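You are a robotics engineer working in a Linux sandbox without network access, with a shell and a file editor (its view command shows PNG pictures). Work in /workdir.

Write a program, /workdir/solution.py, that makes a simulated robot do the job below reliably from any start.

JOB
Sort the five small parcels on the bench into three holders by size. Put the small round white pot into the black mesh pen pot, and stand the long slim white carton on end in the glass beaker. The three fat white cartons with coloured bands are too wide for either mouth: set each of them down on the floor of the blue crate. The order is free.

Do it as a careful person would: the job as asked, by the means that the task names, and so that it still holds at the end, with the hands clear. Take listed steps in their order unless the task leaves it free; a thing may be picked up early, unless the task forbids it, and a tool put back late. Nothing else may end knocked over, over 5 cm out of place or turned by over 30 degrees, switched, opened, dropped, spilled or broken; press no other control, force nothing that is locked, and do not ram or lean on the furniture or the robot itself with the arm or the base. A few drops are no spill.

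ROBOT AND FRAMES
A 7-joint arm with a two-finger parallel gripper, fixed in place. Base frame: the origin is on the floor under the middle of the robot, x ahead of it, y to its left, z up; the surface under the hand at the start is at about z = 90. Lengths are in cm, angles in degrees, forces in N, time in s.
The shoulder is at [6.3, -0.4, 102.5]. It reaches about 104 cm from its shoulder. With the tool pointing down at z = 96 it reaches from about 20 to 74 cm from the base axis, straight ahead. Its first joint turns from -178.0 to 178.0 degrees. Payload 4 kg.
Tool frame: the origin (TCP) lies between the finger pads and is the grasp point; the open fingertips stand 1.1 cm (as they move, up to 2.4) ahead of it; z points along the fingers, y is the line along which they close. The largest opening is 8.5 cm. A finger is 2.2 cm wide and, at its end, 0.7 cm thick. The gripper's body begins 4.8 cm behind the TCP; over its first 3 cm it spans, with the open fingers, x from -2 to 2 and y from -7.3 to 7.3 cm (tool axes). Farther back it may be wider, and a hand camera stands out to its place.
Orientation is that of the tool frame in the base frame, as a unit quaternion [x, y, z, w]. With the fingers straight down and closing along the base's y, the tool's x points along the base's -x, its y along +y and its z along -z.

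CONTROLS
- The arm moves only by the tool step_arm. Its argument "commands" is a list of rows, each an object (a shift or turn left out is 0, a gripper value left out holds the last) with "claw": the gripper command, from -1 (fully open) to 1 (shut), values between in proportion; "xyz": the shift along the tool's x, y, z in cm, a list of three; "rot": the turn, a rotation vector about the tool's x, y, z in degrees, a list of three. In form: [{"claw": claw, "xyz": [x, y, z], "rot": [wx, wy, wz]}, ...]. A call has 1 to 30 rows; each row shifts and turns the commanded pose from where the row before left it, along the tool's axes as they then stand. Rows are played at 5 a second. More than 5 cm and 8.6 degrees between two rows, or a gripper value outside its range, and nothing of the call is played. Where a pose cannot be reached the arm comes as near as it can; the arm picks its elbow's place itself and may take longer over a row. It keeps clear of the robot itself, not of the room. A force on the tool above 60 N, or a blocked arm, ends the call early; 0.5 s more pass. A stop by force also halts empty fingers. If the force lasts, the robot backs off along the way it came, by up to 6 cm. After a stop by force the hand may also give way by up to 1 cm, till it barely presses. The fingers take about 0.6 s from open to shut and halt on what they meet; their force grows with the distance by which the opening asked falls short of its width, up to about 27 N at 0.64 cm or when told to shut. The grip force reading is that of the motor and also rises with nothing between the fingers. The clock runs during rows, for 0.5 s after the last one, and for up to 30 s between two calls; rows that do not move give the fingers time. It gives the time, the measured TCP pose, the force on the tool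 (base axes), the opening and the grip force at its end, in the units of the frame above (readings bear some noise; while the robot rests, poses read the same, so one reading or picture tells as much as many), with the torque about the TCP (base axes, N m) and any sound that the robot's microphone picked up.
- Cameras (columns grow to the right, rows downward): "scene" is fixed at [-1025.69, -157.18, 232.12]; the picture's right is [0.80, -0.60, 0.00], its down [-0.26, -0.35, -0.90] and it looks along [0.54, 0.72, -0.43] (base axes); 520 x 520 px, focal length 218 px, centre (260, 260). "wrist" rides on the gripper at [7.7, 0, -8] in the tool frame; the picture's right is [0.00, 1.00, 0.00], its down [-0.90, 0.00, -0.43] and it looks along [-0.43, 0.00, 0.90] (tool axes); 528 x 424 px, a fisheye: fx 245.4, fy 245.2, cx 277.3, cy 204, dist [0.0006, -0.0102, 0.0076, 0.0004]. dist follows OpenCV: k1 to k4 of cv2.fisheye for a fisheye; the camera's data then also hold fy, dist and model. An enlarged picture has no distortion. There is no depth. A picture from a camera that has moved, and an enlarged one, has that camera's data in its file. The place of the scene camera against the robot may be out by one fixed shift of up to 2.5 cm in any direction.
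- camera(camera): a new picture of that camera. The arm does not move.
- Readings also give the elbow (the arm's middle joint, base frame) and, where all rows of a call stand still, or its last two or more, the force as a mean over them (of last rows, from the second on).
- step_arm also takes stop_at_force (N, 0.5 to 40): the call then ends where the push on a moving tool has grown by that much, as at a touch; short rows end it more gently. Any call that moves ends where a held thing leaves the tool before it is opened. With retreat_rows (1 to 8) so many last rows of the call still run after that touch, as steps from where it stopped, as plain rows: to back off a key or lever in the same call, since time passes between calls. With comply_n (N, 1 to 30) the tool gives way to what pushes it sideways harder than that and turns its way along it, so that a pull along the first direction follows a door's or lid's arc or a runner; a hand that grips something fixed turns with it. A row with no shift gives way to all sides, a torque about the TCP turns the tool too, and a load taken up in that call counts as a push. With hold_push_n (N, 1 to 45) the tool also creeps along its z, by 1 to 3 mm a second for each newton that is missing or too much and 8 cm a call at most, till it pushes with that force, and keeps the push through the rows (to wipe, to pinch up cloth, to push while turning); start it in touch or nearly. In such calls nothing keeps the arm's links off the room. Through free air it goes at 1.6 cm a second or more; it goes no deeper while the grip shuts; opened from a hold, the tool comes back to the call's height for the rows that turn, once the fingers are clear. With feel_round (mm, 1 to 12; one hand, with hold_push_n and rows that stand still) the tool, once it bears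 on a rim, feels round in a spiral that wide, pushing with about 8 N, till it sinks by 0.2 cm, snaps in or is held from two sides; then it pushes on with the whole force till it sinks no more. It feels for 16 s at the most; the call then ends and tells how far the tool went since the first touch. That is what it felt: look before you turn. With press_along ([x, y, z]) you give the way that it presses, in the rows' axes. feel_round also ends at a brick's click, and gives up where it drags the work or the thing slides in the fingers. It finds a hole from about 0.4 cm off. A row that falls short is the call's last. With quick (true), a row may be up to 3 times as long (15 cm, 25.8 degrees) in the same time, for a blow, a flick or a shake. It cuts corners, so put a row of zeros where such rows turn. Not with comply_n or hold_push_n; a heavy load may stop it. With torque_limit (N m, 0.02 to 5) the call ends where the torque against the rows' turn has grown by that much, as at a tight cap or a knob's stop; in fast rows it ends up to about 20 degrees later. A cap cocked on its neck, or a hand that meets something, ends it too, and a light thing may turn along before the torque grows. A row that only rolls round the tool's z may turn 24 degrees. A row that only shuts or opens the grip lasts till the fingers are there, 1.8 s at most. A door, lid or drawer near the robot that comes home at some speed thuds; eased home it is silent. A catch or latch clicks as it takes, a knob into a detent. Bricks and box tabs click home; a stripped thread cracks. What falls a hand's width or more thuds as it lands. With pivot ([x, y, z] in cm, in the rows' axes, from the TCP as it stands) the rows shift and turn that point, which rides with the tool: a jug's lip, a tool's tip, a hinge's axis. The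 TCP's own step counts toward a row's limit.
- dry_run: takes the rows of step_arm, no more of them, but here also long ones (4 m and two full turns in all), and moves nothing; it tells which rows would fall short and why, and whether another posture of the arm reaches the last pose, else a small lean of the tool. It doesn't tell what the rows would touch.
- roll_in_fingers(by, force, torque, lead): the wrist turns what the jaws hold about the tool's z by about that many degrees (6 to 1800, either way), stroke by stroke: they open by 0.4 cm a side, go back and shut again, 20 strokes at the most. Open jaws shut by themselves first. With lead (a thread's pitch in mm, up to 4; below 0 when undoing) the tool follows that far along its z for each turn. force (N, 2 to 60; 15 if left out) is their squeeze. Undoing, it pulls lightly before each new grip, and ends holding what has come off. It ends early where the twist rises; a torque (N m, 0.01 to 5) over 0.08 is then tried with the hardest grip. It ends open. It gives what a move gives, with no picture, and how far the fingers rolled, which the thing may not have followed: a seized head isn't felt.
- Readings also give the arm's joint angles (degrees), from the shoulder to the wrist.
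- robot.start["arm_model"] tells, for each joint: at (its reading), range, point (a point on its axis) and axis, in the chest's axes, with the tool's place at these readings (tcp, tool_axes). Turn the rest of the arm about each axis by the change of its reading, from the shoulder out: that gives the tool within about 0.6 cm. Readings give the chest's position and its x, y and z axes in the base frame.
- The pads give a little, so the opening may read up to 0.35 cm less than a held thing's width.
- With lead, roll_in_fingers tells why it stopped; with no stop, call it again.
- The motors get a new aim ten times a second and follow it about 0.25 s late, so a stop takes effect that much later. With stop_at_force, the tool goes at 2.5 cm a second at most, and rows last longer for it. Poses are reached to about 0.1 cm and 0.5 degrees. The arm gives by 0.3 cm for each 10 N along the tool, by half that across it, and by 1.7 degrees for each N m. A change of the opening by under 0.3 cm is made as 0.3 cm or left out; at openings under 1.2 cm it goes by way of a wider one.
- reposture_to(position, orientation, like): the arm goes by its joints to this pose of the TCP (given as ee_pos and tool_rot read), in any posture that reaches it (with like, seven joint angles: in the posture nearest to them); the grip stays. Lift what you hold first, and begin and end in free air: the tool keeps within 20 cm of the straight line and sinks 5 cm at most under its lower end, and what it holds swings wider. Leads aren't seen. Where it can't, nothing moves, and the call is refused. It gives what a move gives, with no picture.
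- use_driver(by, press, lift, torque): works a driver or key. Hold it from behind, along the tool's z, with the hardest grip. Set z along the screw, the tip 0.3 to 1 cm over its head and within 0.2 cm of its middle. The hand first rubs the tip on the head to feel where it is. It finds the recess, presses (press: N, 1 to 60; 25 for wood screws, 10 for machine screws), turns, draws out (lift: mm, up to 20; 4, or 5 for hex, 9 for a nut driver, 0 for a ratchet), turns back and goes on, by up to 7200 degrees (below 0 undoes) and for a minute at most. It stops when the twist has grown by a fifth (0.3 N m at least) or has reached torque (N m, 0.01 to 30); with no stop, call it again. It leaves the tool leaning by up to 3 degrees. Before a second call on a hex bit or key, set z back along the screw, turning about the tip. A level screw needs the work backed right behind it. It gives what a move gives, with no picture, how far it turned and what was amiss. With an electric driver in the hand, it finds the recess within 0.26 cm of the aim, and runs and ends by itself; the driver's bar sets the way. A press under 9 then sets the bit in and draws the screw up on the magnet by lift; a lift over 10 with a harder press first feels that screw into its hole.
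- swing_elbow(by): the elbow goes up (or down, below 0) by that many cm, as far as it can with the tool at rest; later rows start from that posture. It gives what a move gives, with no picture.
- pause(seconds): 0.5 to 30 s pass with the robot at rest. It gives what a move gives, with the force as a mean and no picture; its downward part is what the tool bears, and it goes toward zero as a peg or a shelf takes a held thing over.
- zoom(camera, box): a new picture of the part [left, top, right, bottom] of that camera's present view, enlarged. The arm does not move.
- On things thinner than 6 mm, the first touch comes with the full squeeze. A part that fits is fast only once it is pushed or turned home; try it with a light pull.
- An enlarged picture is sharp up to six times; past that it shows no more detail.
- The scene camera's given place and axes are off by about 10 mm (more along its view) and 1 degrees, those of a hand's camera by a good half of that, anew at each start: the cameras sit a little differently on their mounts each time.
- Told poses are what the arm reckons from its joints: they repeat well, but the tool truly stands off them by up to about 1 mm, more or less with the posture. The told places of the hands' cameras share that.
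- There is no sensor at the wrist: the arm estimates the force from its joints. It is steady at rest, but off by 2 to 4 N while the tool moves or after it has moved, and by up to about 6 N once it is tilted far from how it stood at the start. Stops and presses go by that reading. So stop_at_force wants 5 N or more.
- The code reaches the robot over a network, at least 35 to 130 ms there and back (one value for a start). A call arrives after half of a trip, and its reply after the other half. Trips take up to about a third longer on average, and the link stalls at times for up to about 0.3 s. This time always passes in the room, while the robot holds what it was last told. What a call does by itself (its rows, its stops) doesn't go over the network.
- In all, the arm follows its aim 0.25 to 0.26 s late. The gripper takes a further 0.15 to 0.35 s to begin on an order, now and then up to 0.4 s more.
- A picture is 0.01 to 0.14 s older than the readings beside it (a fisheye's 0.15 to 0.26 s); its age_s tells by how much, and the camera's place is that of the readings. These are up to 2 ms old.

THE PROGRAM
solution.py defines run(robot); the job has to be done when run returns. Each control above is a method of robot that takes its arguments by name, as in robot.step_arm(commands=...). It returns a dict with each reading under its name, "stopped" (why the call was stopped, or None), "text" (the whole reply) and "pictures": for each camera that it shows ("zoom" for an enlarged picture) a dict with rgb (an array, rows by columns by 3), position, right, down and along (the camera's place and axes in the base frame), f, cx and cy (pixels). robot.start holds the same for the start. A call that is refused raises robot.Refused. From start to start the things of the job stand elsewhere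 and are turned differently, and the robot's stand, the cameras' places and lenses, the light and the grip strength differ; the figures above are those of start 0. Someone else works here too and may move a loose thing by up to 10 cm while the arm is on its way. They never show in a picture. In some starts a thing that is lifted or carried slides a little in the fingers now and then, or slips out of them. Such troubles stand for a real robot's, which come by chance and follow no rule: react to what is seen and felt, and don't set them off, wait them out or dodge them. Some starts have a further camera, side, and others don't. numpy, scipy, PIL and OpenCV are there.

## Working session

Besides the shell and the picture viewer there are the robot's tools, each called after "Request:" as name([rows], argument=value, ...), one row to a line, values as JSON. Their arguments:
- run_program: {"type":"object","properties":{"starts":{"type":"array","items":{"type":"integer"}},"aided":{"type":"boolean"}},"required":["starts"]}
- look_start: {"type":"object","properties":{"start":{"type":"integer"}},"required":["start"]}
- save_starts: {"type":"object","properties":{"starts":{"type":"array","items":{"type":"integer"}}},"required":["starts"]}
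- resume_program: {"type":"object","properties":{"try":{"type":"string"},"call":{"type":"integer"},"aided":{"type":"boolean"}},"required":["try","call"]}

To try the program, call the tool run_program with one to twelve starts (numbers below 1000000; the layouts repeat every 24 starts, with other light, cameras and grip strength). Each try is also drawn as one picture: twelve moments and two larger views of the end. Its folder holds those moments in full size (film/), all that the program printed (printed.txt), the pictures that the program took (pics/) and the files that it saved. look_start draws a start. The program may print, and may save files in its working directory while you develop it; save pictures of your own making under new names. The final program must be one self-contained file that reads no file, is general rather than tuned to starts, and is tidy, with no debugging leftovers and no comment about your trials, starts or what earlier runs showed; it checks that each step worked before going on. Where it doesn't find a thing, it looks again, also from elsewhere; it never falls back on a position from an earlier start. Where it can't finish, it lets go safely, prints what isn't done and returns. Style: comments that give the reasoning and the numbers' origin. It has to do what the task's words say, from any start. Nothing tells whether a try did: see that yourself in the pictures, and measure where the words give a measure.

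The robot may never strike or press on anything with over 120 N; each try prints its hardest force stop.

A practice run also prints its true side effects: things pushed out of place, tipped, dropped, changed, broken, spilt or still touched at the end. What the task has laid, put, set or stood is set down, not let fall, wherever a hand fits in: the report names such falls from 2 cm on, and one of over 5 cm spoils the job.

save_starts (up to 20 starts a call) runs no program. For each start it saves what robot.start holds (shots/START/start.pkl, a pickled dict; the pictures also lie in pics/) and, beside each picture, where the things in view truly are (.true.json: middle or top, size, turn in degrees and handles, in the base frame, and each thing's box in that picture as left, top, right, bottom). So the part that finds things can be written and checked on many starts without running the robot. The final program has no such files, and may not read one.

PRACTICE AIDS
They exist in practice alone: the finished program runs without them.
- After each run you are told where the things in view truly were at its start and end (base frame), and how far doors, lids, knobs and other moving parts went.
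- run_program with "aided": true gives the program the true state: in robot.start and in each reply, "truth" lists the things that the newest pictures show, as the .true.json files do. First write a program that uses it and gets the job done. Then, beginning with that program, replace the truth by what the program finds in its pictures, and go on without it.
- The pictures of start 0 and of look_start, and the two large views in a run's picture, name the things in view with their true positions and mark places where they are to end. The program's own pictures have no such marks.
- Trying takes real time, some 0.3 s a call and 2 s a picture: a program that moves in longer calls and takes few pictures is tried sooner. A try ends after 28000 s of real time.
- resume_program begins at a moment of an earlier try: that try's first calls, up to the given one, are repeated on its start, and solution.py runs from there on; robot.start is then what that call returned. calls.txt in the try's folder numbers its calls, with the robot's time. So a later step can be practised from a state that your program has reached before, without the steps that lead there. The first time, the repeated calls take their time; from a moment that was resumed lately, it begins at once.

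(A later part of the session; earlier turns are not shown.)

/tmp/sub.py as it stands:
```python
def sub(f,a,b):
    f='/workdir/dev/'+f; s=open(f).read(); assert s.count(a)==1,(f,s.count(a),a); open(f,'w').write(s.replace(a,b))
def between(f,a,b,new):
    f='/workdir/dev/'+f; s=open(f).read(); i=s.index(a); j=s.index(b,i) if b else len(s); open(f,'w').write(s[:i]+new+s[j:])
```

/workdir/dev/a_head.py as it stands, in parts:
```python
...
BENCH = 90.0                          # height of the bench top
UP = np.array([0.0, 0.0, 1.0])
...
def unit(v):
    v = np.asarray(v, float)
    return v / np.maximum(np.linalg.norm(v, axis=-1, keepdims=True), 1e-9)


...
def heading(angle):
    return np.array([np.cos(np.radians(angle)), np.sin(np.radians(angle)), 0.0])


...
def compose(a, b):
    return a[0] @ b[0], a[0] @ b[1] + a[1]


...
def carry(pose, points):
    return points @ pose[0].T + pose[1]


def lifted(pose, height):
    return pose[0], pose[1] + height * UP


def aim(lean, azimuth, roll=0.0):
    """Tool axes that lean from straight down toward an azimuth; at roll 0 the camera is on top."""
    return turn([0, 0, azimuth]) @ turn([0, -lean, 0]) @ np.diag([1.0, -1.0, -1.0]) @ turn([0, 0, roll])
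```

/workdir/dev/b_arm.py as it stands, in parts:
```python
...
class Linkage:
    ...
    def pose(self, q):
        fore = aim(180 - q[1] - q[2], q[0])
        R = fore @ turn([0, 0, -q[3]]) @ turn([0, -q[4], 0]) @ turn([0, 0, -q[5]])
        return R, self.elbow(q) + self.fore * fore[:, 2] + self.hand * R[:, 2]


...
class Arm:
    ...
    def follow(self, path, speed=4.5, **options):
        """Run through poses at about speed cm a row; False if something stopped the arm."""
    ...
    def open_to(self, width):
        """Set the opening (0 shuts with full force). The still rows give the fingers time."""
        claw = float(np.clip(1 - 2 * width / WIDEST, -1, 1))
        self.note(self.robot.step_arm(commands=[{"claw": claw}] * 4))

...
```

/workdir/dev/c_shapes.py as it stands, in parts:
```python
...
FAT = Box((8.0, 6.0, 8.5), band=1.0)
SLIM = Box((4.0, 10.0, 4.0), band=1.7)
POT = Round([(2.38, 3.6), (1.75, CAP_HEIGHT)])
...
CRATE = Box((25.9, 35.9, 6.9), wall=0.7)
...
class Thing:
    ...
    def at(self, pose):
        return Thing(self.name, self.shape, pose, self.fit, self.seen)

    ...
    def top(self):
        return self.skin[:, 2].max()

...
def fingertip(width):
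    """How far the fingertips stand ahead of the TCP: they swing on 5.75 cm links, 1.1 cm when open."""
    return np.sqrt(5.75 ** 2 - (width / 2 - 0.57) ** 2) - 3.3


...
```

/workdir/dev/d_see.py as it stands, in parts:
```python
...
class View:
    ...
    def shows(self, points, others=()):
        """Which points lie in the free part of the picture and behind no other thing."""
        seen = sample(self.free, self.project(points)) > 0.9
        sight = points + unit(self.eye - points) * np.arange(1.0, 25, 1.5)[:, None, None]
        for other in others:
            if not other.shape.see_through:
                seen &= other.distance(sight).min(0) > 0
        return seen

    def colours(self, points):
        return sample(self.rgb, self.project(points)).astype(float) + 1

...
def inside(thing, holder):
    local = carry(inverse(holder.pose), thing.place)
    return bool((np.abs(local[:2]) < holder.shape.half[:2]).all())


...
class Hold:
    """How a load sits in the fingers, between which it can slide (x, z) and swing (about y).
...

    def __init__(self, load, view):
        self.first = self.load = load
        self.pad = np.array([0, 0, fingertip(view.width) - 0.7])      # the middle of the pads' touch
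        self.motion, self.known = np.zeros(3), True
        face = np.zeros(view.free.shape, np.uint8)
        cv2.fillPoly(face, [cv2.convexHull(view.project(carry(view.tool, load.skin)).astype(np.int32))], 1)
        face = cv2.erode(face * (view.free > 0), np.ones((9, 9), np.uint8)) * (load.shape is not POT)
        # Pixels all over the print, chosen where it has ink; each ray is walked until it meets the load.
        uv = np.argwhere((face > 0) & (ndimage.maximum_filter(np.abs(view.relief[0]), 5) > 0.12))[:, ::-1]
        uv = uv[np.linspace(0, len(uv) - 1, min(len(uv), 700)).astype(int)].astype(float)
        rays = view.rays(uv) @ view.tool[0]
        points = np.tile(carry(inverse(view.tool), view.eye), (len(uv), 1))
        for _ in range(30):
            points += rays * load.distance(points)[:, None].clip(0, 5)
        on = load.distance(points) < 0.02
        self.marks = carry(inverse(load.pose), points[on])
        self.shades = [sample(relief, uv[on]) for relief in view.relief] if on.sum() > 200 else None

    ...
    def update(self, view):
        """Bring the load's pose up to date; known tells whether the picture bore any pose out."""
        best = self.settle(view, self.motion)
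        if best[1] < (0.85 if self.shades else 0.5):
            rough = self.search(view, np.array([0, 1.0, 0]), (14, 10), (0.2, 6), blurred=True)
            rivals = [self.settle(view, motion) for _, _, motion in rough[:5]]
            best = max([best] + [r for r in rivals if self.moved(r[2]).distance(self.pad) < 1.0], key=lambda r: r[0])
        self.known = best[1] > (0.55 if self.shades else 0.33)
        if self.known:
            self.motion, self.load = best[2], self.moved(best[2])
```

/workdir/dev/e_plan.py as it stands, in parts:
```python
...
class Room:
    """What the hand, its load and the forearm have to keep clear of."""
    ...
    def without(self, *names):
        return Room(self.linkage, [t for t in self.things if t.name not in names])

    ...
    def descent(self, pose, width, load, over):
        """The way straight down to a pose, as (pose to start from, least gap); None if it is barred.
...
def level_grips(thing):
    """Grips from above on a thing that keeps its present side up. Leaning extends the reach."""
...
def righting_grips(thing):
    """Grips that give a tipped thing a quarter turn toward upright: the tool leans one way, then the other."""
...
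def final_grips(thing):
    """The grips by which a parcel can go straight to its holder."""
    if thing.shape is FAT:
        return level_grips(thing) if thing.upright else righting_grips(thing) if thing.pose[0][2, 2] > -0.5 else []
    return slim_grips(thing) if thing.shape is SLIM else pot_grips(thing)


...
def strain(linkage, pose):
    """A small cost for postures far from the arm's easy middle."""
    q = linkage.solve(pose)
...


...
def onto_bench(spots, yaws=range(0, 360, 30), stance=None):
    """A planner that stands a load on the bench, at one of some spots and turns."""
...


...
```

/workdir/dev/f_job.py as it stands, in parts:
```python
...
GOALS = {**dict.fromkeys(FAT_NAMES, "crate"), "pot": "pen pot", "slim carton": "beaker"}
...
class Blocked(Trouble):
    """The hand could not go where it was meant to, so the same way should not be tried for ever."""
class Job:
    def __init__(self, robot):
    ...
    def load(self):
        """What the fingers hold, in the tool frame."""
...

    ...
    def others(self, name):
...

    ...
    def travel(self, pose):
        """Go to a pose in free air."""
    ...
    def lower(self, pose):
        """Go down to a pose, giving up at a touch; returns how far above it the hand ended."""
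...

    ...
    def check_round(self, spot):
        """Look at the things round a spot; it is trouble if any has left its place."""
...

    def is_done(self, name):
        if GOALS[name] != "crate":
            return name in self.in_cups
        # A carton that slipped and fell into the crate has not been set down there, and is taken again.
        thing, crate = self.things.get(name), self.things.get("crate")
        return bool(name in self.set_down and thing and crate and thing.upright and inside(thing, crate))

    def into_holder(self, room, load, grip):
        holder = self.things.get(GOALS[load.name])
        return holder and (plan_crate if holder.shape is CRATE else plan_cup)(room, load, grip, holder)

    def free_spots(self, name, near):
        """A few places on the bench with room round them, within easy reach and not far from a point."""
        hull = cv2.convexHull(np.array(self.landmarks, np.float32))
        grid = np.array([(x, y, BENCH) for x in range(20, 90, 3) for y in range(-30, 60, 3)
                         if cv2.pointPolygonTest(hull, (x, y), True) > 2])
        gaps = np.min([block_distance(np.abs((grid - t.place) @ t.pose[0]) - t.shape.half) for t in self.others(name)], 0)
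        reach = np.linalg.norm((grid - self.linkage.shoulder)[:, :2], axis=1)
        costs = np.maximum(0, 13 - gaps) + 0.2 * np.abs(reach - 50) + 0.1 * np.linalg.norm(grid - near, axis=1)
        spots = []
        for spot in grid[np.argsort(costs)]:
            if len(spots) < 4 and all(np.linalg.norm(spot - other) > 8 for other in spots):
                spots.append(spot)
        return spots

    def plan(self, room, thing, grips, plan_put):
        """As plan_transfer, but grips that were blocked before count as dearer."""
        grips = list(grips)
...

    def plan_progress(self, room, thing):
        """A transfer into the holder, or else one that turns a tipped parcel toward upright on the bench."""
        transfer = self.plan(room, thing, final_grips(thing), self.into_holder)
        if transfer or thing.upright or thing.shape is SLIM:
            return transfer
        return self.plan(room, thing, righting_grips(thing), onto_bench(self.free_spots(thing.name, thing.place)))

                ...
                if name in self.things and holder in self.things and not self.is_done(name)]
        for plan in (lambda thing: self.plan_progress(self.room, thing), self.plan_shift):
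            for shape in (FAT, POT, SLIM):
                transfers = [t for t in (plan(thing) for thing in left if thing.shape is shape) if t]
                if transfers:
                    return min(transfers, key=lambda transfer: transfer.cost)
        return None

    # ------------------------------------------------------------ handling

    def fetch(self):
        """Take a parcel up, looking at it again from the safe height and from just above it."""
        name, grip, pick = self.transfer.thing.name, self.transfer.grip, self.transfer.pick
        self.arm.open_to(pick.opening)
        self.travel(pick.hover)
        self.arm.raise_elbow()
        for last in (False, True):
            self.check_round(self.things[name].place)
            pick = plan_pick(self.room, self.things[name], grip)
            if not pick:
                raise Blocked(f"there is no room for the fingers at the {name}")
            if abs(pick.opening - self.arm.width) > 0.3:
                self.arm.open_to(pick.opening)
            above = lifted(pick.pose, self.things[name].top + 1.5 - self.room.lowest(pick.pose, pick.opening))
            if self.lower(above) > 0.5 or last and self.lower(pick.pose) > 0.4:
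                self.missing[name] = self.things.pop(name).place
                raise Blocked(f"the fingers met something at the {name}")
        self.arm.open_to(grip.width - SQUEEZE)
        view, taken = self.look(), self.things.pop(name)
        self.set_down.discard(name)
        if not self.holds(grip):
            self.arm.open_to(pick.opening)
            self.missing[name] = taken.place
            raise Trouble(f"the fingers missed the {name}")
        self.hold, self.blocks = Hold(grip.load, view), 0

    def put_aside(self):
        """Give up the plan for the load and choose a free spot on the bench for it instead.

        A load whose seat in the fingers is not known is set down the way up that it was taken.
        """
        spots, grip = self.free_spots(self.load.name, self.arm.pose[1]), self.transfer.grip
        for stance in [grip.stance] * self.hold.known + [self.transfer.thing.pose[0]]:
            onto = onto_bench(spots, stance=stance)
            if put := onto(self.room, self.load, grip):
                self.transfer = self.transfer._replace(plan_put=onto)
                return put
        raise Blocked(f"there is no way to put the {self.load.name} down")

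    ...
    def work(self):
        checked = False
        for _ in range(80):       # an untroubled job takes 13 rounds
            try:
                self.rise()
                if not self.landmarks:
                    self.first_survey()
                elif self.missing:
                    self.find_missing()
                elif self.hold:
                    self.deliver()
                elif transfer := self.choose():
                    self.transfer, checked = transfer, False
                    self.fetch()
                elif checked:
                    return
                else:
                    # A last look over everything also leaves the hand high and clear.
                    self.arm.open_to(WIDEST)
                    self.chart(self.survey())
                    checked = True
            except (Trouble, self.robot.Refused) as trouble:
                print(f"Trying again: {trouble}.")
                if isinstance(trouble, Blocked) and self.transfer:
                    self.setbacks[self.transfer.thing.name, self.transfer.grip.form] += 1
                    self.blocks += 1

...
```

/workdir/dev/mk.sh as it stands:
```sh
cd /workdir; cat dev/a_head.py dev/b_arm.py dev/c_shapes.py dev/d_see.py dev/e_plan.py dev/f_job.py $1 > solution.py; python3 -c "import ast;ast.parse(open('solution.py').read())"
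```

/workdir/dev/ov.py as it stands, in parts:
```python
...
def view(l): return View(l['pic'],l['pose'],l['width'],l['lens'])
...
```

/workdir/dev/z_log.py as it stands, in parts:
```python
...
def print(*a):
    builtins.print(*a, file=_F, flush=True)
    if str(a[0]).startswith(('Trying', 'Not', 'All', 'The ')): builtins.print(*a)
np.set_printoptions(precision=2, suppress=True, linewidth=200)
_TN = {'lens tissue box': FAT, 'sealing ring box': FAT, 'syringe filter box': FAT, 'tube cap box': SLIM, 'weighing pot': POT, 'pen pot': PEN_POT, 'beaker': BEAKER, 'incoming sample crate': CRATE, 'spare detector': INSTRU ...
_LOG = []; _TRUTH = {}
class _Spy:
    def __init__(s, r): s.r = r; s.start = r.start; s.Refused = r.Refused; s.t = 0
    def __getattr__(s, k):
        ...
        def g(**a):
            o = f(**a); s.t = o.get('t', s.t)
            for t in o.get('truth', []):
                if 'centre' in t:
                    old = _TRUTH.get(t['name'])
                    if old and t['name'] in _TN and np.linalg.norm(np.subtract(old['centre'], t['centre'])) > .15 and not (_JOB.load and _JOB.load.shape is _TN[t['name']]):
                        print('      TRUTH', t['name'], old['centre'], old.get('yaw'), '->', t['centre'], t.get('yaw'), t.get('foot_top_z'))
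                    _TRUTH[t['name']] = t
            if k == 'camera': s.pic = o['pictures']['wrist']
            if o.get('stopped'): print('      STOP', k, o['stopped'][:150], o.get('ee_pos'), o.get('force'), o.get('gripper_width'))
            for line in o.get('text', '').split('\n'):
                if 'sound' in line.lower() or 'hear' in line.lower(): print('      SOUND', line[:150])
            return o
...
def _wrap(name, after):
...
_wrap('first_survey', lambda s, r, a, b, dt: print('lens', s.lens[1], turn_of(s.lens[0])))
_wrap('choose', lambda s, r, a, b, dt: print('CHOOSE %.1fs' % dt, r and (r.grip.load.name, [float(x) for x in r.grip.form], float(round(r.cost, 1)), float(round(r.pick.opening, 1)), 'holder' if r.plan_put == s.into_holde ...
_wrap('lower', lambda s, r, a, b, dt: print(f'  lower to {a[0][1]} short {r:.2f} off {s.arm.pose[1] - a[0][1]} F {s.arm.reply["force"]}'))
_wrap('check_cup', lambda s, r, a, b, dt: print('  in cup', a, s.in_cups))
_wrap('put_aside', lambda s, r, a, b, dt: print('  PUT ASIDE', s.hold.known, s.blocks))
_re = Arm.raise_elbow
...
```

Request:
resume_program(try="013_start12", call=127, aided=true)

```text
start 12: the program ran to its end; ended at 257 s after 48 calls; force stops 0; side effects: pack tipped; picture: runs/014_start12/film.png
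truly, at the start (base frame, cm): weighing pot middle [76.4, -0.3, 92.6], turned -17.0 degrees; pen pot middle [88.0, 1.6, 94.9], turned -154.0 degrees; tube cap box middle [68.9, 4.7, 92.0], turned -179.0 degrees; beaker middle [74.4, -11.7, 95.5], turned 42.0 degrees; sealing ring box middle [58.8, 20.6, 94.2], turned -28.0 degrees; incoming sample crate top [52.0, 45.0, 90.5], turned 0.0 degrees; lens tissue box middle [34.3, 18.3, 94.2], turned 9.0 degrees; syringe filter box middle [35.7, -3.8, 94.2], turned -28.0 degrees; incoming sample crate middle [52.0, 45.0, 93.5], turned -90.0 degrees
truly, at the end (base frame, cm): weighing pot middle [76.4, -0.3, 92.6], turned -17.0 degrees; pen pot middle [88.0, 1.6, 94.9], turned -154.0 degrees; tube cap box middle [68.9, 4.7, 92.0], turned -179.0 degrees; beaker middle [74.4, -11.7, 95.5], turned 42.0 degrees; sealing ring box middle [56.5, 43.9, 94.5], turned 41.0 degrees; incoming sample crate top [52.0, 45.0, 90.5], turned 0.0 degrees; lens tissue box middle [46.3, 45.2, 94.7], turned 89.0 degrees; syringe filter box middle [46.2, 34.2, 94.7], turned -1.0 degrees; incoming sample crate middle [52.0, 45.0, 93.5], turned -90.0 degrees; spare detector middle [86.8, 50.0, 105.0], turned -90.0 degrees
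start [ 58.82  22.42 112.65] [0.8, -0.6, -1.0] [([60.4, 40.1, 94.5], 69.0, 90), ([52.0, 45.0, 93.5], -90.0, 0)]
pressed [ 60.78  40.11 101.08] [0.8, -0.8, 4.0] [([60.4, 40.1, 94.5], 159.0, 90), ([52.0, 45.0, 93.5], -90.0, 0)]
None
dragged [ 56.91  40.03 101.05] [3.4, 0.0, 5.6] [([56.6, 40.0, 94.5], 90.0, 90), ([52.0, 45.0, 93.5], -90.0, 0)]
lifted [ 56.78  40.1  105.54] [0.9, 0.6, -3.0] [([56.4, 40.0, 94.5], 49.0, 90), ([52.0, 45.0, 93.5], -90.0, 0)]
pressed [ 55.61  38.93 101.06] [-1.3, -1.3, 4.2] [([56.4, 40.0, 94.5], 155.0, 90), ([52.0, 45.0, 93.5], -90.0, 0)]
None
dragged [ 55.64  43.89 101.06] [-0.5, -2.4, 5.3] [([56.4, 44.7, 94.5], -174.0, 90), ([52.0, 45.0, 93.5], -90.0, 0)]
lifted [ 55.54  43.88 105.54] [1.3, -0.4, -1.3] [([56.4, 44.7, 94.5], 39.0, 90), ([52.0, 45.0, 93.5], -90.0, 0)]
pressed [ 55.49  45.93 101.05] [1.1, -0.6, 5.6] [([56.4, 44.7, 94.5], -177.0, 90), ([52.0, 45.0, 93.5], -90.0, 0)]
None
dragged [ 55.58  41.01 101.01] [2.8, 2.5, 11.5] [([56.5, 40.2, 94.4], 130.0, 90), ([52.0, 45.0, 93.5], -90.0, 0)]
lifted [ 55.58  40.98 105.19] [0.7, 1.0, -2.8] [([56.4, 40.1, 94.5], 49.0, 90), ([52.0, 45.0, 93.5], -90.0, 0)]
pressed [ 55.61  38.95 101.11] [0.2, -0.6, 0.7] [([56.4, 40.1, 94.5], 108.0, 90), ([52.0, 45.0, 93.5], -90.0, 0)]
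None
dragged [ 55.68  42.72 101.09] [1.5, -2.1, 3.4] [([56.5, 43.8, 94.5], -160.0, 90), ([52.0, 45.0, 93.5], -90.0, 0)]
lifted [ 55.63  42.85 105.71] [1.6, 0.4, -2.3] [([56.5, 43.9, 94.5], 41.0, 90), ([52.0, 45.0, 93.5], -90.0, 0)]
```

```bash
cd /workdir && python3 - <<'E'
exec(open('/tmp/sub.py').read())
f='d_see.py'
sub(f,'def __init__(self, load, view):','def __init__(self, load, view, others):')
sub(f,'''        on = load.distance(points) < 0.02
''','''        sight = np.linspace(carry(view.tool, points), view.eye, 30)      # a neighbour may hide part of it
        on = np.all([load.distance(points) < 0.02] + [other.distance(sight).min(0) > 0.4 for other in others], axis=0)
''')
sub(f,'''        self.known = best[1] > (0.55 if self.shades else 0.33)''','''        self.known = bool(best[1] > (0.55 if self.shades else 0.33))''')
sub(f,'''        sight = points + unit(self.eye - points) * np.arange(1.0, 25, 1.5)[:, None, None]
        for other in others:
            if not other.shape.see_through:
                seen &= other.distance(sight).min(0) > 0
''','''        for other in others:
            if not other.shape.see_through:
                # The steps along the line of sight must not skip the crate's thin wall.
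                steps = np.arange(1.0, 13, 0.6) if other.shape is CRATE else np.arange(1.0, 25, 1.5)
                steps = np.minimum(steps[:, None], np.linalg.norm(self.eye - points, axis=1))
                seen &= other.distance(points + unit(self.eye - points) * steps[..., None]).min(0) > 0
''')
s=open('dev/e_plan.py').read()
s+='''

Drag = collections.namedtuple("Drag", "cost thing press hover shift")
DRAG_OPENING = 1.5      # both fingertips then fit on the pot's cap


def plan_drag(room, thing, allowed):
    """Fingertips on its top draw a hemmed-in parcel to where it has more room, at a place that is allowed."""
    room = room.without(thing.name)
    # Gaps are measured 4 over the bench, and so count up to the 3.5 down to the crate's floor.
    outline = thing.skin * [1, 1, 0] + (BENCH + 4) * UP

    def gap(shift):
        return min([3.4] + [other.distance(outline + shift).min() for other in room.things])

    shifts, now = [], gap(np.zeros(3))
    for distance, side in itertools.product((2, 3.5, 5, 7, 10), range(0, 360, 30)):
        shift = distance * heading(side)
        gaps = [gap(share * shift) for share in np.linspace(0, 1, int(distance) + 1)]
        if min(gaps) > min(now, 0.6) - 0.1 and gaps[-1] > now + 0.5 and allowed(thing.place + shift):
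            shifts.append((0.1 * distance - gaps[-1], shift))
    for cost, shift in sorted(shifts, key=lambda option: option[0])[:8]:
        # A carton that is drawn by a point behind its middle does not tip.
        touch = np.append(thing.place[:2], thing.top) - unit(shift) * (not thing.shape.is_round)
        ways = []
        for lean, azimuth, roll in itertools.product((0, 15, 30), range(0, 360, 45), (0, 180)):
            R = aim(lean, azimuth, roll)
            press = R, touch + 1.1 * np.sign(lean * R[2, 0]) * R[:, 0] - fingertip(DRAG_OPENING) * R[:, 2]
            ends = [room.descent((R, press[1] + s), DRAG_OPENING, None, thing.top + 1.5) for s in (0, shift)]
            if all(ends) and (least := min(end[1] for end in ends)) > 0.4:
                ways.append(Drag(cost + lean / 30 + 1 / least + strain(room.linkage, press), thing, press, ends[0][0], shift))
        if ways:
            return min(ways, key=lambda way: way.cost)
    return None
'''
open('dev/e_plan.py','w').write(s)
f='f_job.py'
sub(f,'Hold(grip.load, view), 0','Hold(grip.load, view, self.things.values()), 0')
sub(f,'''    def free_spots(self, name, near):
        """A few places on the bench with room round them, within easy reach and not far from a point."""
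        hull = cv2.convexHull(np.array(self.landmarks, np.float32))
        grid = np.array([(x, y, BENCH) for x in range(20, 90, 3) for y in range(-30, 60, 3)
                         if cv2.pointPolygonTest(hull, (x, y), True) > 2])
''','''    def inland(self, place):
        """How far a place lies within the part that is known to be bench; negative outside."""
        hull = cv2.convexHull(np.array(self.landmarks, np.float32))
        return cv2.pointPolygonTest(hull, (float(place[0]), float(place[1])), True)

    def free_spots(self, name, near):
        """A few places on the bench with room round them, within easy reach and not far from a point."""
        grid = np.array([(x, y, BENCH) for x in range(20, 90, 3) for y in range(-30, 60, 3) if self.inland((x, y)) > 2])
''')
between(f,'    def plan_progress','    # ------------------------------------------------------------ handling','''    def plan_progress(self, thing):
        """A transfer into the holder, or else one that turns a tipped parcel toward upright on the bench."""
        room = Room(self.linkage, self.others(thing.name) + [thing])
        transfer = self.plan(room, thing, final_grips(thing), self.into_holder)
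        if transfer or thing.upright or thing.shape is SLIM:
            return transfer
        return self.plan(room, thing, righting_grips(thing), onto_bench(self.free_spots(thing.name, thing.place)))

    def plan_shift(self, thing):
        """A transfer to a place on the bench from which the parcel can be taken as it has to be."""
        for spot, yaw in itertools.product(self.free_spots(thing.name, thing.place), range(0, 360, 45)):
            transfer = self.plan(self.room, thing, level_grips(thing), onto_bench([spot], [yaw]))
            if transfer and self.plan_progress(thing.at(compose(transfer.put.pose, transfer.grip.load.pose))):
                return transfer
        return None

    def plan_drag(self, thing):
        """A drag that does not bring the parcel toward the bench's edge."""
        if self.setbacks[thing.name, Drag] >= 4:
            return None
        least = -np.inf if self.in_crate(thing) else min(0, self.inland(thing.place))
        return plan_drag(self.room, thing, lambda place: self.inland(place) >= least)

    def choose(self):
        """The easiest transfer or drag among those left.

        What has fallen into the crate goes first, before it is hemmed in; then the fat cartons,
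        since that clears the bench.
        """
        left = [self.things[name] for name, holder in GOALS.items()
                if name in self.things and holder in self.things and not self.is_done(name)]
        planners = self.plan_progress, self.plan_shift, self.plan_drag
        by_shape = [[thing for thing in left if thing.shape is shape] for shape in (FAT, POT, SLIM)]
        for groups in ([[thing for thing in left if self.in_crate(thing)]], by_shape):
            for planner, group in itertools.product(planners, groups):
                if plans := [plan for plan in map(planner, group) if plan]:
                    return min(plans, key=lambda plan: plan.cost)
        return None

''')
between(f,'    def is_done','    def into_holder','''    def in_crate(self, thing):
        return "crate" in self.things and inside(thing, self.things["crate"])

    def is_done(self, name):
        if GOALS[name] != "crate":
            return name in self.in_cups
        # A carton that slipped and fell into the crate has not been set down there, and is taken again.
        thing = self.things.get(name)
        return bool(name in self.set_down and thing and thing.upright and self.in_crate(thing))

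''')
sub(f,'''    def put_aside(self):''','''    def drag(self, plan):
        """Draw a parcel along by its top. At 5 N it follows the pads, and is far from being crushed."""
        name, R = plan.thing.name, plan.press[0]
        self.setbacks[name, Drag] += 1
        self.arm.open_to(DRAG_OPENING)
        self.travel(plan.hover)
        self.check_round(plan.thing.place)
        self.missing[name] = self.things.pop(name).place      # until it is seen again
        if self.lower(lifted(plan.press, 0.2)) > 0.5:
            raise Blocked(f"the fingers met something at the {name}")
        for shift in (0, plan.shift):
            self.arm.follow([(R, self.arm.pose[1] + shift)], 0.4, hold_push_n=5, press_along=(-UP @ R).tolist())

    def put_aside(self):''')
sub(f,'''                elif transfer := self.choose():
                    self.transfer, checked = transfer, False
                    self.fetch()
''','''                elif plan := self.choose():
                    checked = False
                    (self.drag if isinstance(plan, Drag) else self.fetch)(plan)
''')
sub(f,'''    def fetch(self):
        """Take a parcel up, looking at it again from the safe height and from just above it."""
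        name, grip, pick = self.transfer.thing.name, self.transfer.grip, self.transfer.pick
''','''    def fetch(self, transfer):
        """Take a parcel up, looking at it again from the safe height and from just above it."""
        self.transfer = transfer
        name, grip, pick = transfer.thing.name, transfer.grip, transfer.pick
''')
f='z_log.py'
sub(f,"r and (r.grip.load.name,","r and ('DRAG', r.thing.name, r.shift) if isinstance(r, Drag) else r and (r.grip.load.name,")
sub(f,'''            o = f(**a); s.t''','''            if k == 'step_arm' and SABOTAGE and _JOB.hold and list(a) == ['commands'] and len(a['commands']) > 7 and s.drops < MAXDROPS \\
                    and np.linalg.norm([c.get('xyz', [0, 0, 0]) for c in a['commands']], axis=1).max() > 1.6 and s.rng.random() < SABOTAGE[_JOB.load.shape]:
                n = s.rng.integers(0, len(a['commands']) - 3); s.drops += 1
                a['commands'] = a['commands'][:n + 3]; a['commands'][n]['claw'] = -1; print('      SABOTAGE', n)
            o = f(**a); s.t''')
sub(f,"s.Refused = r.Refused; s.t = 0","s.Refused = r.Refused; s.t = 0; s.drops = 0; s.rng = np.random.default_rng(int(r.start['pictures']['wrist']['rgb'].sum()))")
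sub(f,"_LOG = []; _TRUTH = {}","_LOG = []; _TRUTH = {}\nSABOTAGE = {FAT: .5, SLIM: .3, POT: .3}; MAXDROPS = 5")
sub(f,"t['centre'], t.get('yaw'), t.get('foot_top_z'))","t['centre'], 'tilt', t.get('tilt'), t.get('foot_top_z'))")
sub(f,"_wrap('put_aside'","_wrap('find_missing', lambda s, r, a, b, dt: print('  STATE %.0fs' % dt, [(k[:4], v['centre'], v['tilt']) for k, v in _TRUTH.items() if _TN.get(k) in (FAT, SLIM, POT) and v['tilt']]))\n_wrap('put_aside'")
sub(f,"if str(a[0]).startswith(('Trying', 'Not', 'All', 'The '))","if str(a[0]).startswith(('Not', 'All', 'The '))")
E
sh dev/mk.sh dev/z_log.py
```

```text
(no output)
```

Request:
run_program(starts=[8,9,10,11,13,14], aided=true)

```text
start 8: the program ran to its end; ended at 508 s after 325 calls; force stops 0; side effects: none; picture: runs/015_start8/film.png
truly, at the start (base frame, cm): weighing pot middle [51.0, -7.6, 92.6], turned -165.0 degrees; tube cap box middle [45.8, -20.7, 92.0], turned -135.0 degrees; beaker middle [64.3, -10.3, 95.5], turned 105.0 degrees; lab stand middle [-1030.3, 7.9, 115.0], turned -65.0 degrees; sealing ring box middle [51.8, 9.4, 94.2], turned -52.0 degrees; incoming sample crate top [43.0, 34.2, 90.5], turned 0.0 degrees; lens tissue box middle [28.4, 9.0, 94.2], turned -22.0 degrees; syringe filter box middle [35.1, -17.2, 94.2], turned 106.0 degrees; incoming sample crate middle [43.0, 34.2, 93.5], turned -90.0 degrees
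truly, at the end (base frame, cm): pen pot middle [90.6, -16.7, 94.9], turned -145.0 degrees; tube cap box middle [64.1, -10.3, 95.4], turned -2.0 degrees; beaker middle [64.3, -10.3, 95.5], turned 105.0 degrees; lab stand middle [-1030.3, 7.9, 115.0], turned -65.0 degrees; sealing ring box middle [37.2, 45.2, 94.7], turned 90.0 degrees; incoming sample crate top [43.0, 34.2, 90.5], turned 0.0 degrees; lens tissue box middle [49.2, 23.5, 94.7], turned 1.0 degrees; syringe filter box middle [48.7, 45.7, 94.7], turned 179.0 degrees
All five parcels are sorted.

start 9: the program ran to its end; ended at 282 s after 179 calls; force stops 0; side effects: none; picture: runs/015_start9/film.png
truly, at the start (base frame, cm): weighing pot middle [58.4, 8.2, 92.6], turned -117.0 degrees; pen pot middle [60.4, -5.6, 94.9], turned 124.0 degrees; tube cap box middle [48.2, -12.6, 92.0], turned 178.0 degrees; beaker middle [89.0, 7.0, 95.5], turned 82.0 degrees; sealing ring box middle [59.1, 20.2, 94.2], turned 105.0 degrees; incoming sample crate top [46.0, 45.0, 90.5], turned 0.0 degrees; lens tissue box middle [29.2, 17.7, 94.2], turned 137.0 degrees; syringe filter box middle [46.6, 12.6, 94.2], turned -98.0 degrees
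truly, at the end (base frame, cm): weighing pot middle [60.9, -5.5, 93.0], turned -145.0 degrees; pen pot middle [60.4, -5.6, 94.9], turned 124.0 degrees; tube cap box middle [89.6, 7.4, 95.4], turned -90.0 degrees; beaker middle [89.0, 7.0, 95.5], turned 82.0 degrees; sealing ring box middle [40.4, 34.2, 94.7], turned 90.0 degrees; incoming sample crate top [46.0, 45.0, 90.5], turned 0.0 degrees; lens tissue box middle [40.3, 45.2, 94.7], turned -90.0 degrees; syringe filter box middle [51.7, 34.3, 94.7], turned -180.0 degrees
All five parcels are sorted.

start 10: the program ran to its end; ended at 988 s after 617 calls; force stops 0; side effects: pack tipped; pack tipped; pack was dropped, not set down; pack was dropped, not set down; picture: runs/015_start10/film.png
truly, at the start (base frame, cm): weighing pot middle [61.0, -8.9, 92.6], turned -63.0 degrees; pen pot middle [82.7, 16.3, 94.9], turned 88.0 degrees; tube cap box middle [61.2, -18.8, 92.0], turned 22.0 degrees; beaker middle [76.9, -17.8, 95.5], turned -53.0 degrees; sealing ring box middle [49.5, 11.0, 94.2], turned 103.0 degrees; incoming sample crate top [43.0, 36.4, 90.5], turned 0.0 degrees; lens tissue box middle [39.1, 11.7, 94.2], turned -13.0 degrees; syringe filter box middle [42.3, -2.4, 94.2], turned 2.0 degrees; incoming sample crate middle [43.0, 36.4, 93.5], turned -90.0 degrees
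truly, at the end (base frame, cm): weighing pot middle [81.8, 17.1, 93.0], turned -35.0 degrees; pen pot middle [82.7, 16.3, 94.9], turned 88.0 degrees; tube cap box middle [77.7, -17.8, 95.4], turned -100.0 degrees; beaker middle [76.9, -17.8, 95.5], turned -53.0 degrees; sealing ring box middle [39.9, 44.9, 94.7], turned -96.0 degrees; lens tissue box middle [44.6, 26.2, 94.5], turned -4.0 degrees; syringe filter box middle [53.1, 23.4, 100.8], turned 27.0 degrees
The third fat carton cannot be found.
The second fat carton cannot be found.
The third fat carton cannot be found.
Not done: third fat carton

start 11: the program ran to its end; ended at 842 s after 534 calls; force stops 0; side effects: pack was dropped, not set down; picture: runs/015_start11/film.png
truly, at the start (base frame, cm): weighing pot middle [51.6, 9.5, 92.6], turned 1.0 degrees; pen pot middle [90.2, -3.2, 94.9], turned 56.0 degrees; tube cap box middle [57.3, -9.7, 92.0], turned 130.0 degrees; beaker middle [76.2, 3.1, 95.5], turned -166.0 degrees; sealing ring box middle [62.0, 10.7, 94.2], turned -90.0 degrees; incoming sample crate top [53.0, 38.7, 90.5], turned 0.0 degrees; lens tissue box middle [43.0, 14.3, 94.2], turned -86.0 degrees; syringe filter box middle [41.5, -8.6, 94.2], turned -35.0 degrees; incoming sample crate middle [53.0, 38.7, 93.5], turned -90.0 degrees
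truly, at the end (base frame, cm): weighing pot middle [90.6, -3.2, 93.0], turned 98.0 degrees; pen pot middle [90.2, -3.2, 94.9], turned 56.0 degrees; tube cap box middle [76.3, 3.1, 95.4], turned -90.0 degrees; beaker middle [76.2, 3.1, 95.5], turned -166.0 degrees; sealing ring box middle [58.6, 39.1, 94.7], turned -90.0 degrees; lens tissue box middle [47.2, 28.1, 94.7], turned 90.0 degrees; syringe filter box middle [58.8, 28.3, 94.7], turned -3.0 degrees
truly, parts that move: third bench unit top drawer slides from 0 (shut) to 380 (open) mm: 0 at the start, 0 to 0 on the way, 0 at the end
All five parcels are sorted.

start 13: the program ran to its end; ended at 765 s after 532 calls; force stops 0; side effects: pack was dropped, not set down; picture: runs/015_start13/film.png
truly, at the start (base frame, cm): weighing pot middle [70.4, 8.1, 92.6], turned 41.0 degrees; pen pot middle [85.9, -2.0, 94.9], turned 85.0 degrees; tube cap box middle [55.3, 5.5, 92.0], turned 180.0 degrees; beaker middle [60.6, -6.3, 95.5], turned -16.0 degrees; sealing ring box middle [53.6, 16.9, 94.2], turned 178.0 degrees; incoming sample crate top [48.0, 44.5, 90.5], turned 0.0 degrees; lens tissue box middle [39.0, 11.5, 94.2], turned -49.0 degrees; syringe filter box middle [45.1, -8.0, 94.2], turned -100.0 degrees
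truly, at the end (base frame, cm): weighing pot middle [86.2, -2.9, 93.0], turned 45.0 degrees; pen pot middle [85.9, -2.0, 94.9], turned 85.0 degrees; tube cap box middle [53.7, 11.9, 92.0], turned 90.0 degrees; beaker middle [60.6, -6.3, 95.5], turned -16.0 degrees; sealing ring box middle [53.8, 33.2, 94.7], turned -180.0 degrees; lens tissue box middle [54.6, 44.1, 94.7], turned 89.0 degrees; syringe filter box middle [42.8, 43.8, 94.7], turned 92.0 degrees; incoming sample crate middle [48.0, 44.5, 93.5], turned -90.0 degrees; spare detector middle [86.9, 45.0, 105.0], turned -90.0 degrees
Not done: slim carton

start 14: the program ran to its end; ended at 278 s after 180 calls; force stops 0; side effects: none; picture: runs/015_start14/film.png
truly, at the start (base frame, cm): weighing pot middle [65.9, 4.8, 92.6], turned -86.0 degrees; pen pot middle [84.1, 7.3, 94.9], turned -2.0 degrees; tube cap box middle [58.3, -0.2, 92.0], turned 17.0 degrees; beaker middle [85.7, -13.6, 95.5], turned -103.0 degrees; sealing ring box middle [49.4, 24.3, 94.2], turned 159.0 degrees; incoming sample crate top [48.0, 48.7, 90.5], turned 0.0 degrees; lens tissue box middle [37.9, 21.2, 94.2], turned 161.0 degrees; syringe filter box middle [34.3, -14.3, 94.2], turned -63.0 degrees
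truly, at the end (base frame, cm): weighing pot middle [85.1, 7.1, 93.0], turned -72.0 degrees; pen pot middle [84.0, 7.0, 94.9], turned -2.0 degrees; tube cap box middle [87.3, -13.8, 95.4], turned 81.0 degrees; beaker middle [86.3, -13.5, 95.5], turned -105.0 degrees; sealing ring box middle [54.0, 37.8, 94.7], turned -180.0 degrees; incoming sample crate top [48.0, 48.7, 90.5], turned 0.0 degrees; lens tissue box middle [41.6, 38.4, 94.7], turned -90.0 degrees; syringe filter box middle [42.3, 49.4, 94.7], turned 90.0 degrees
truly, parts that move: third bench unit top drawer slides from 0 (shut) to 380 (open) mm: 0 at the start, 0 to 0 on the way, 0 at the end
All five parcels are sorted.
```

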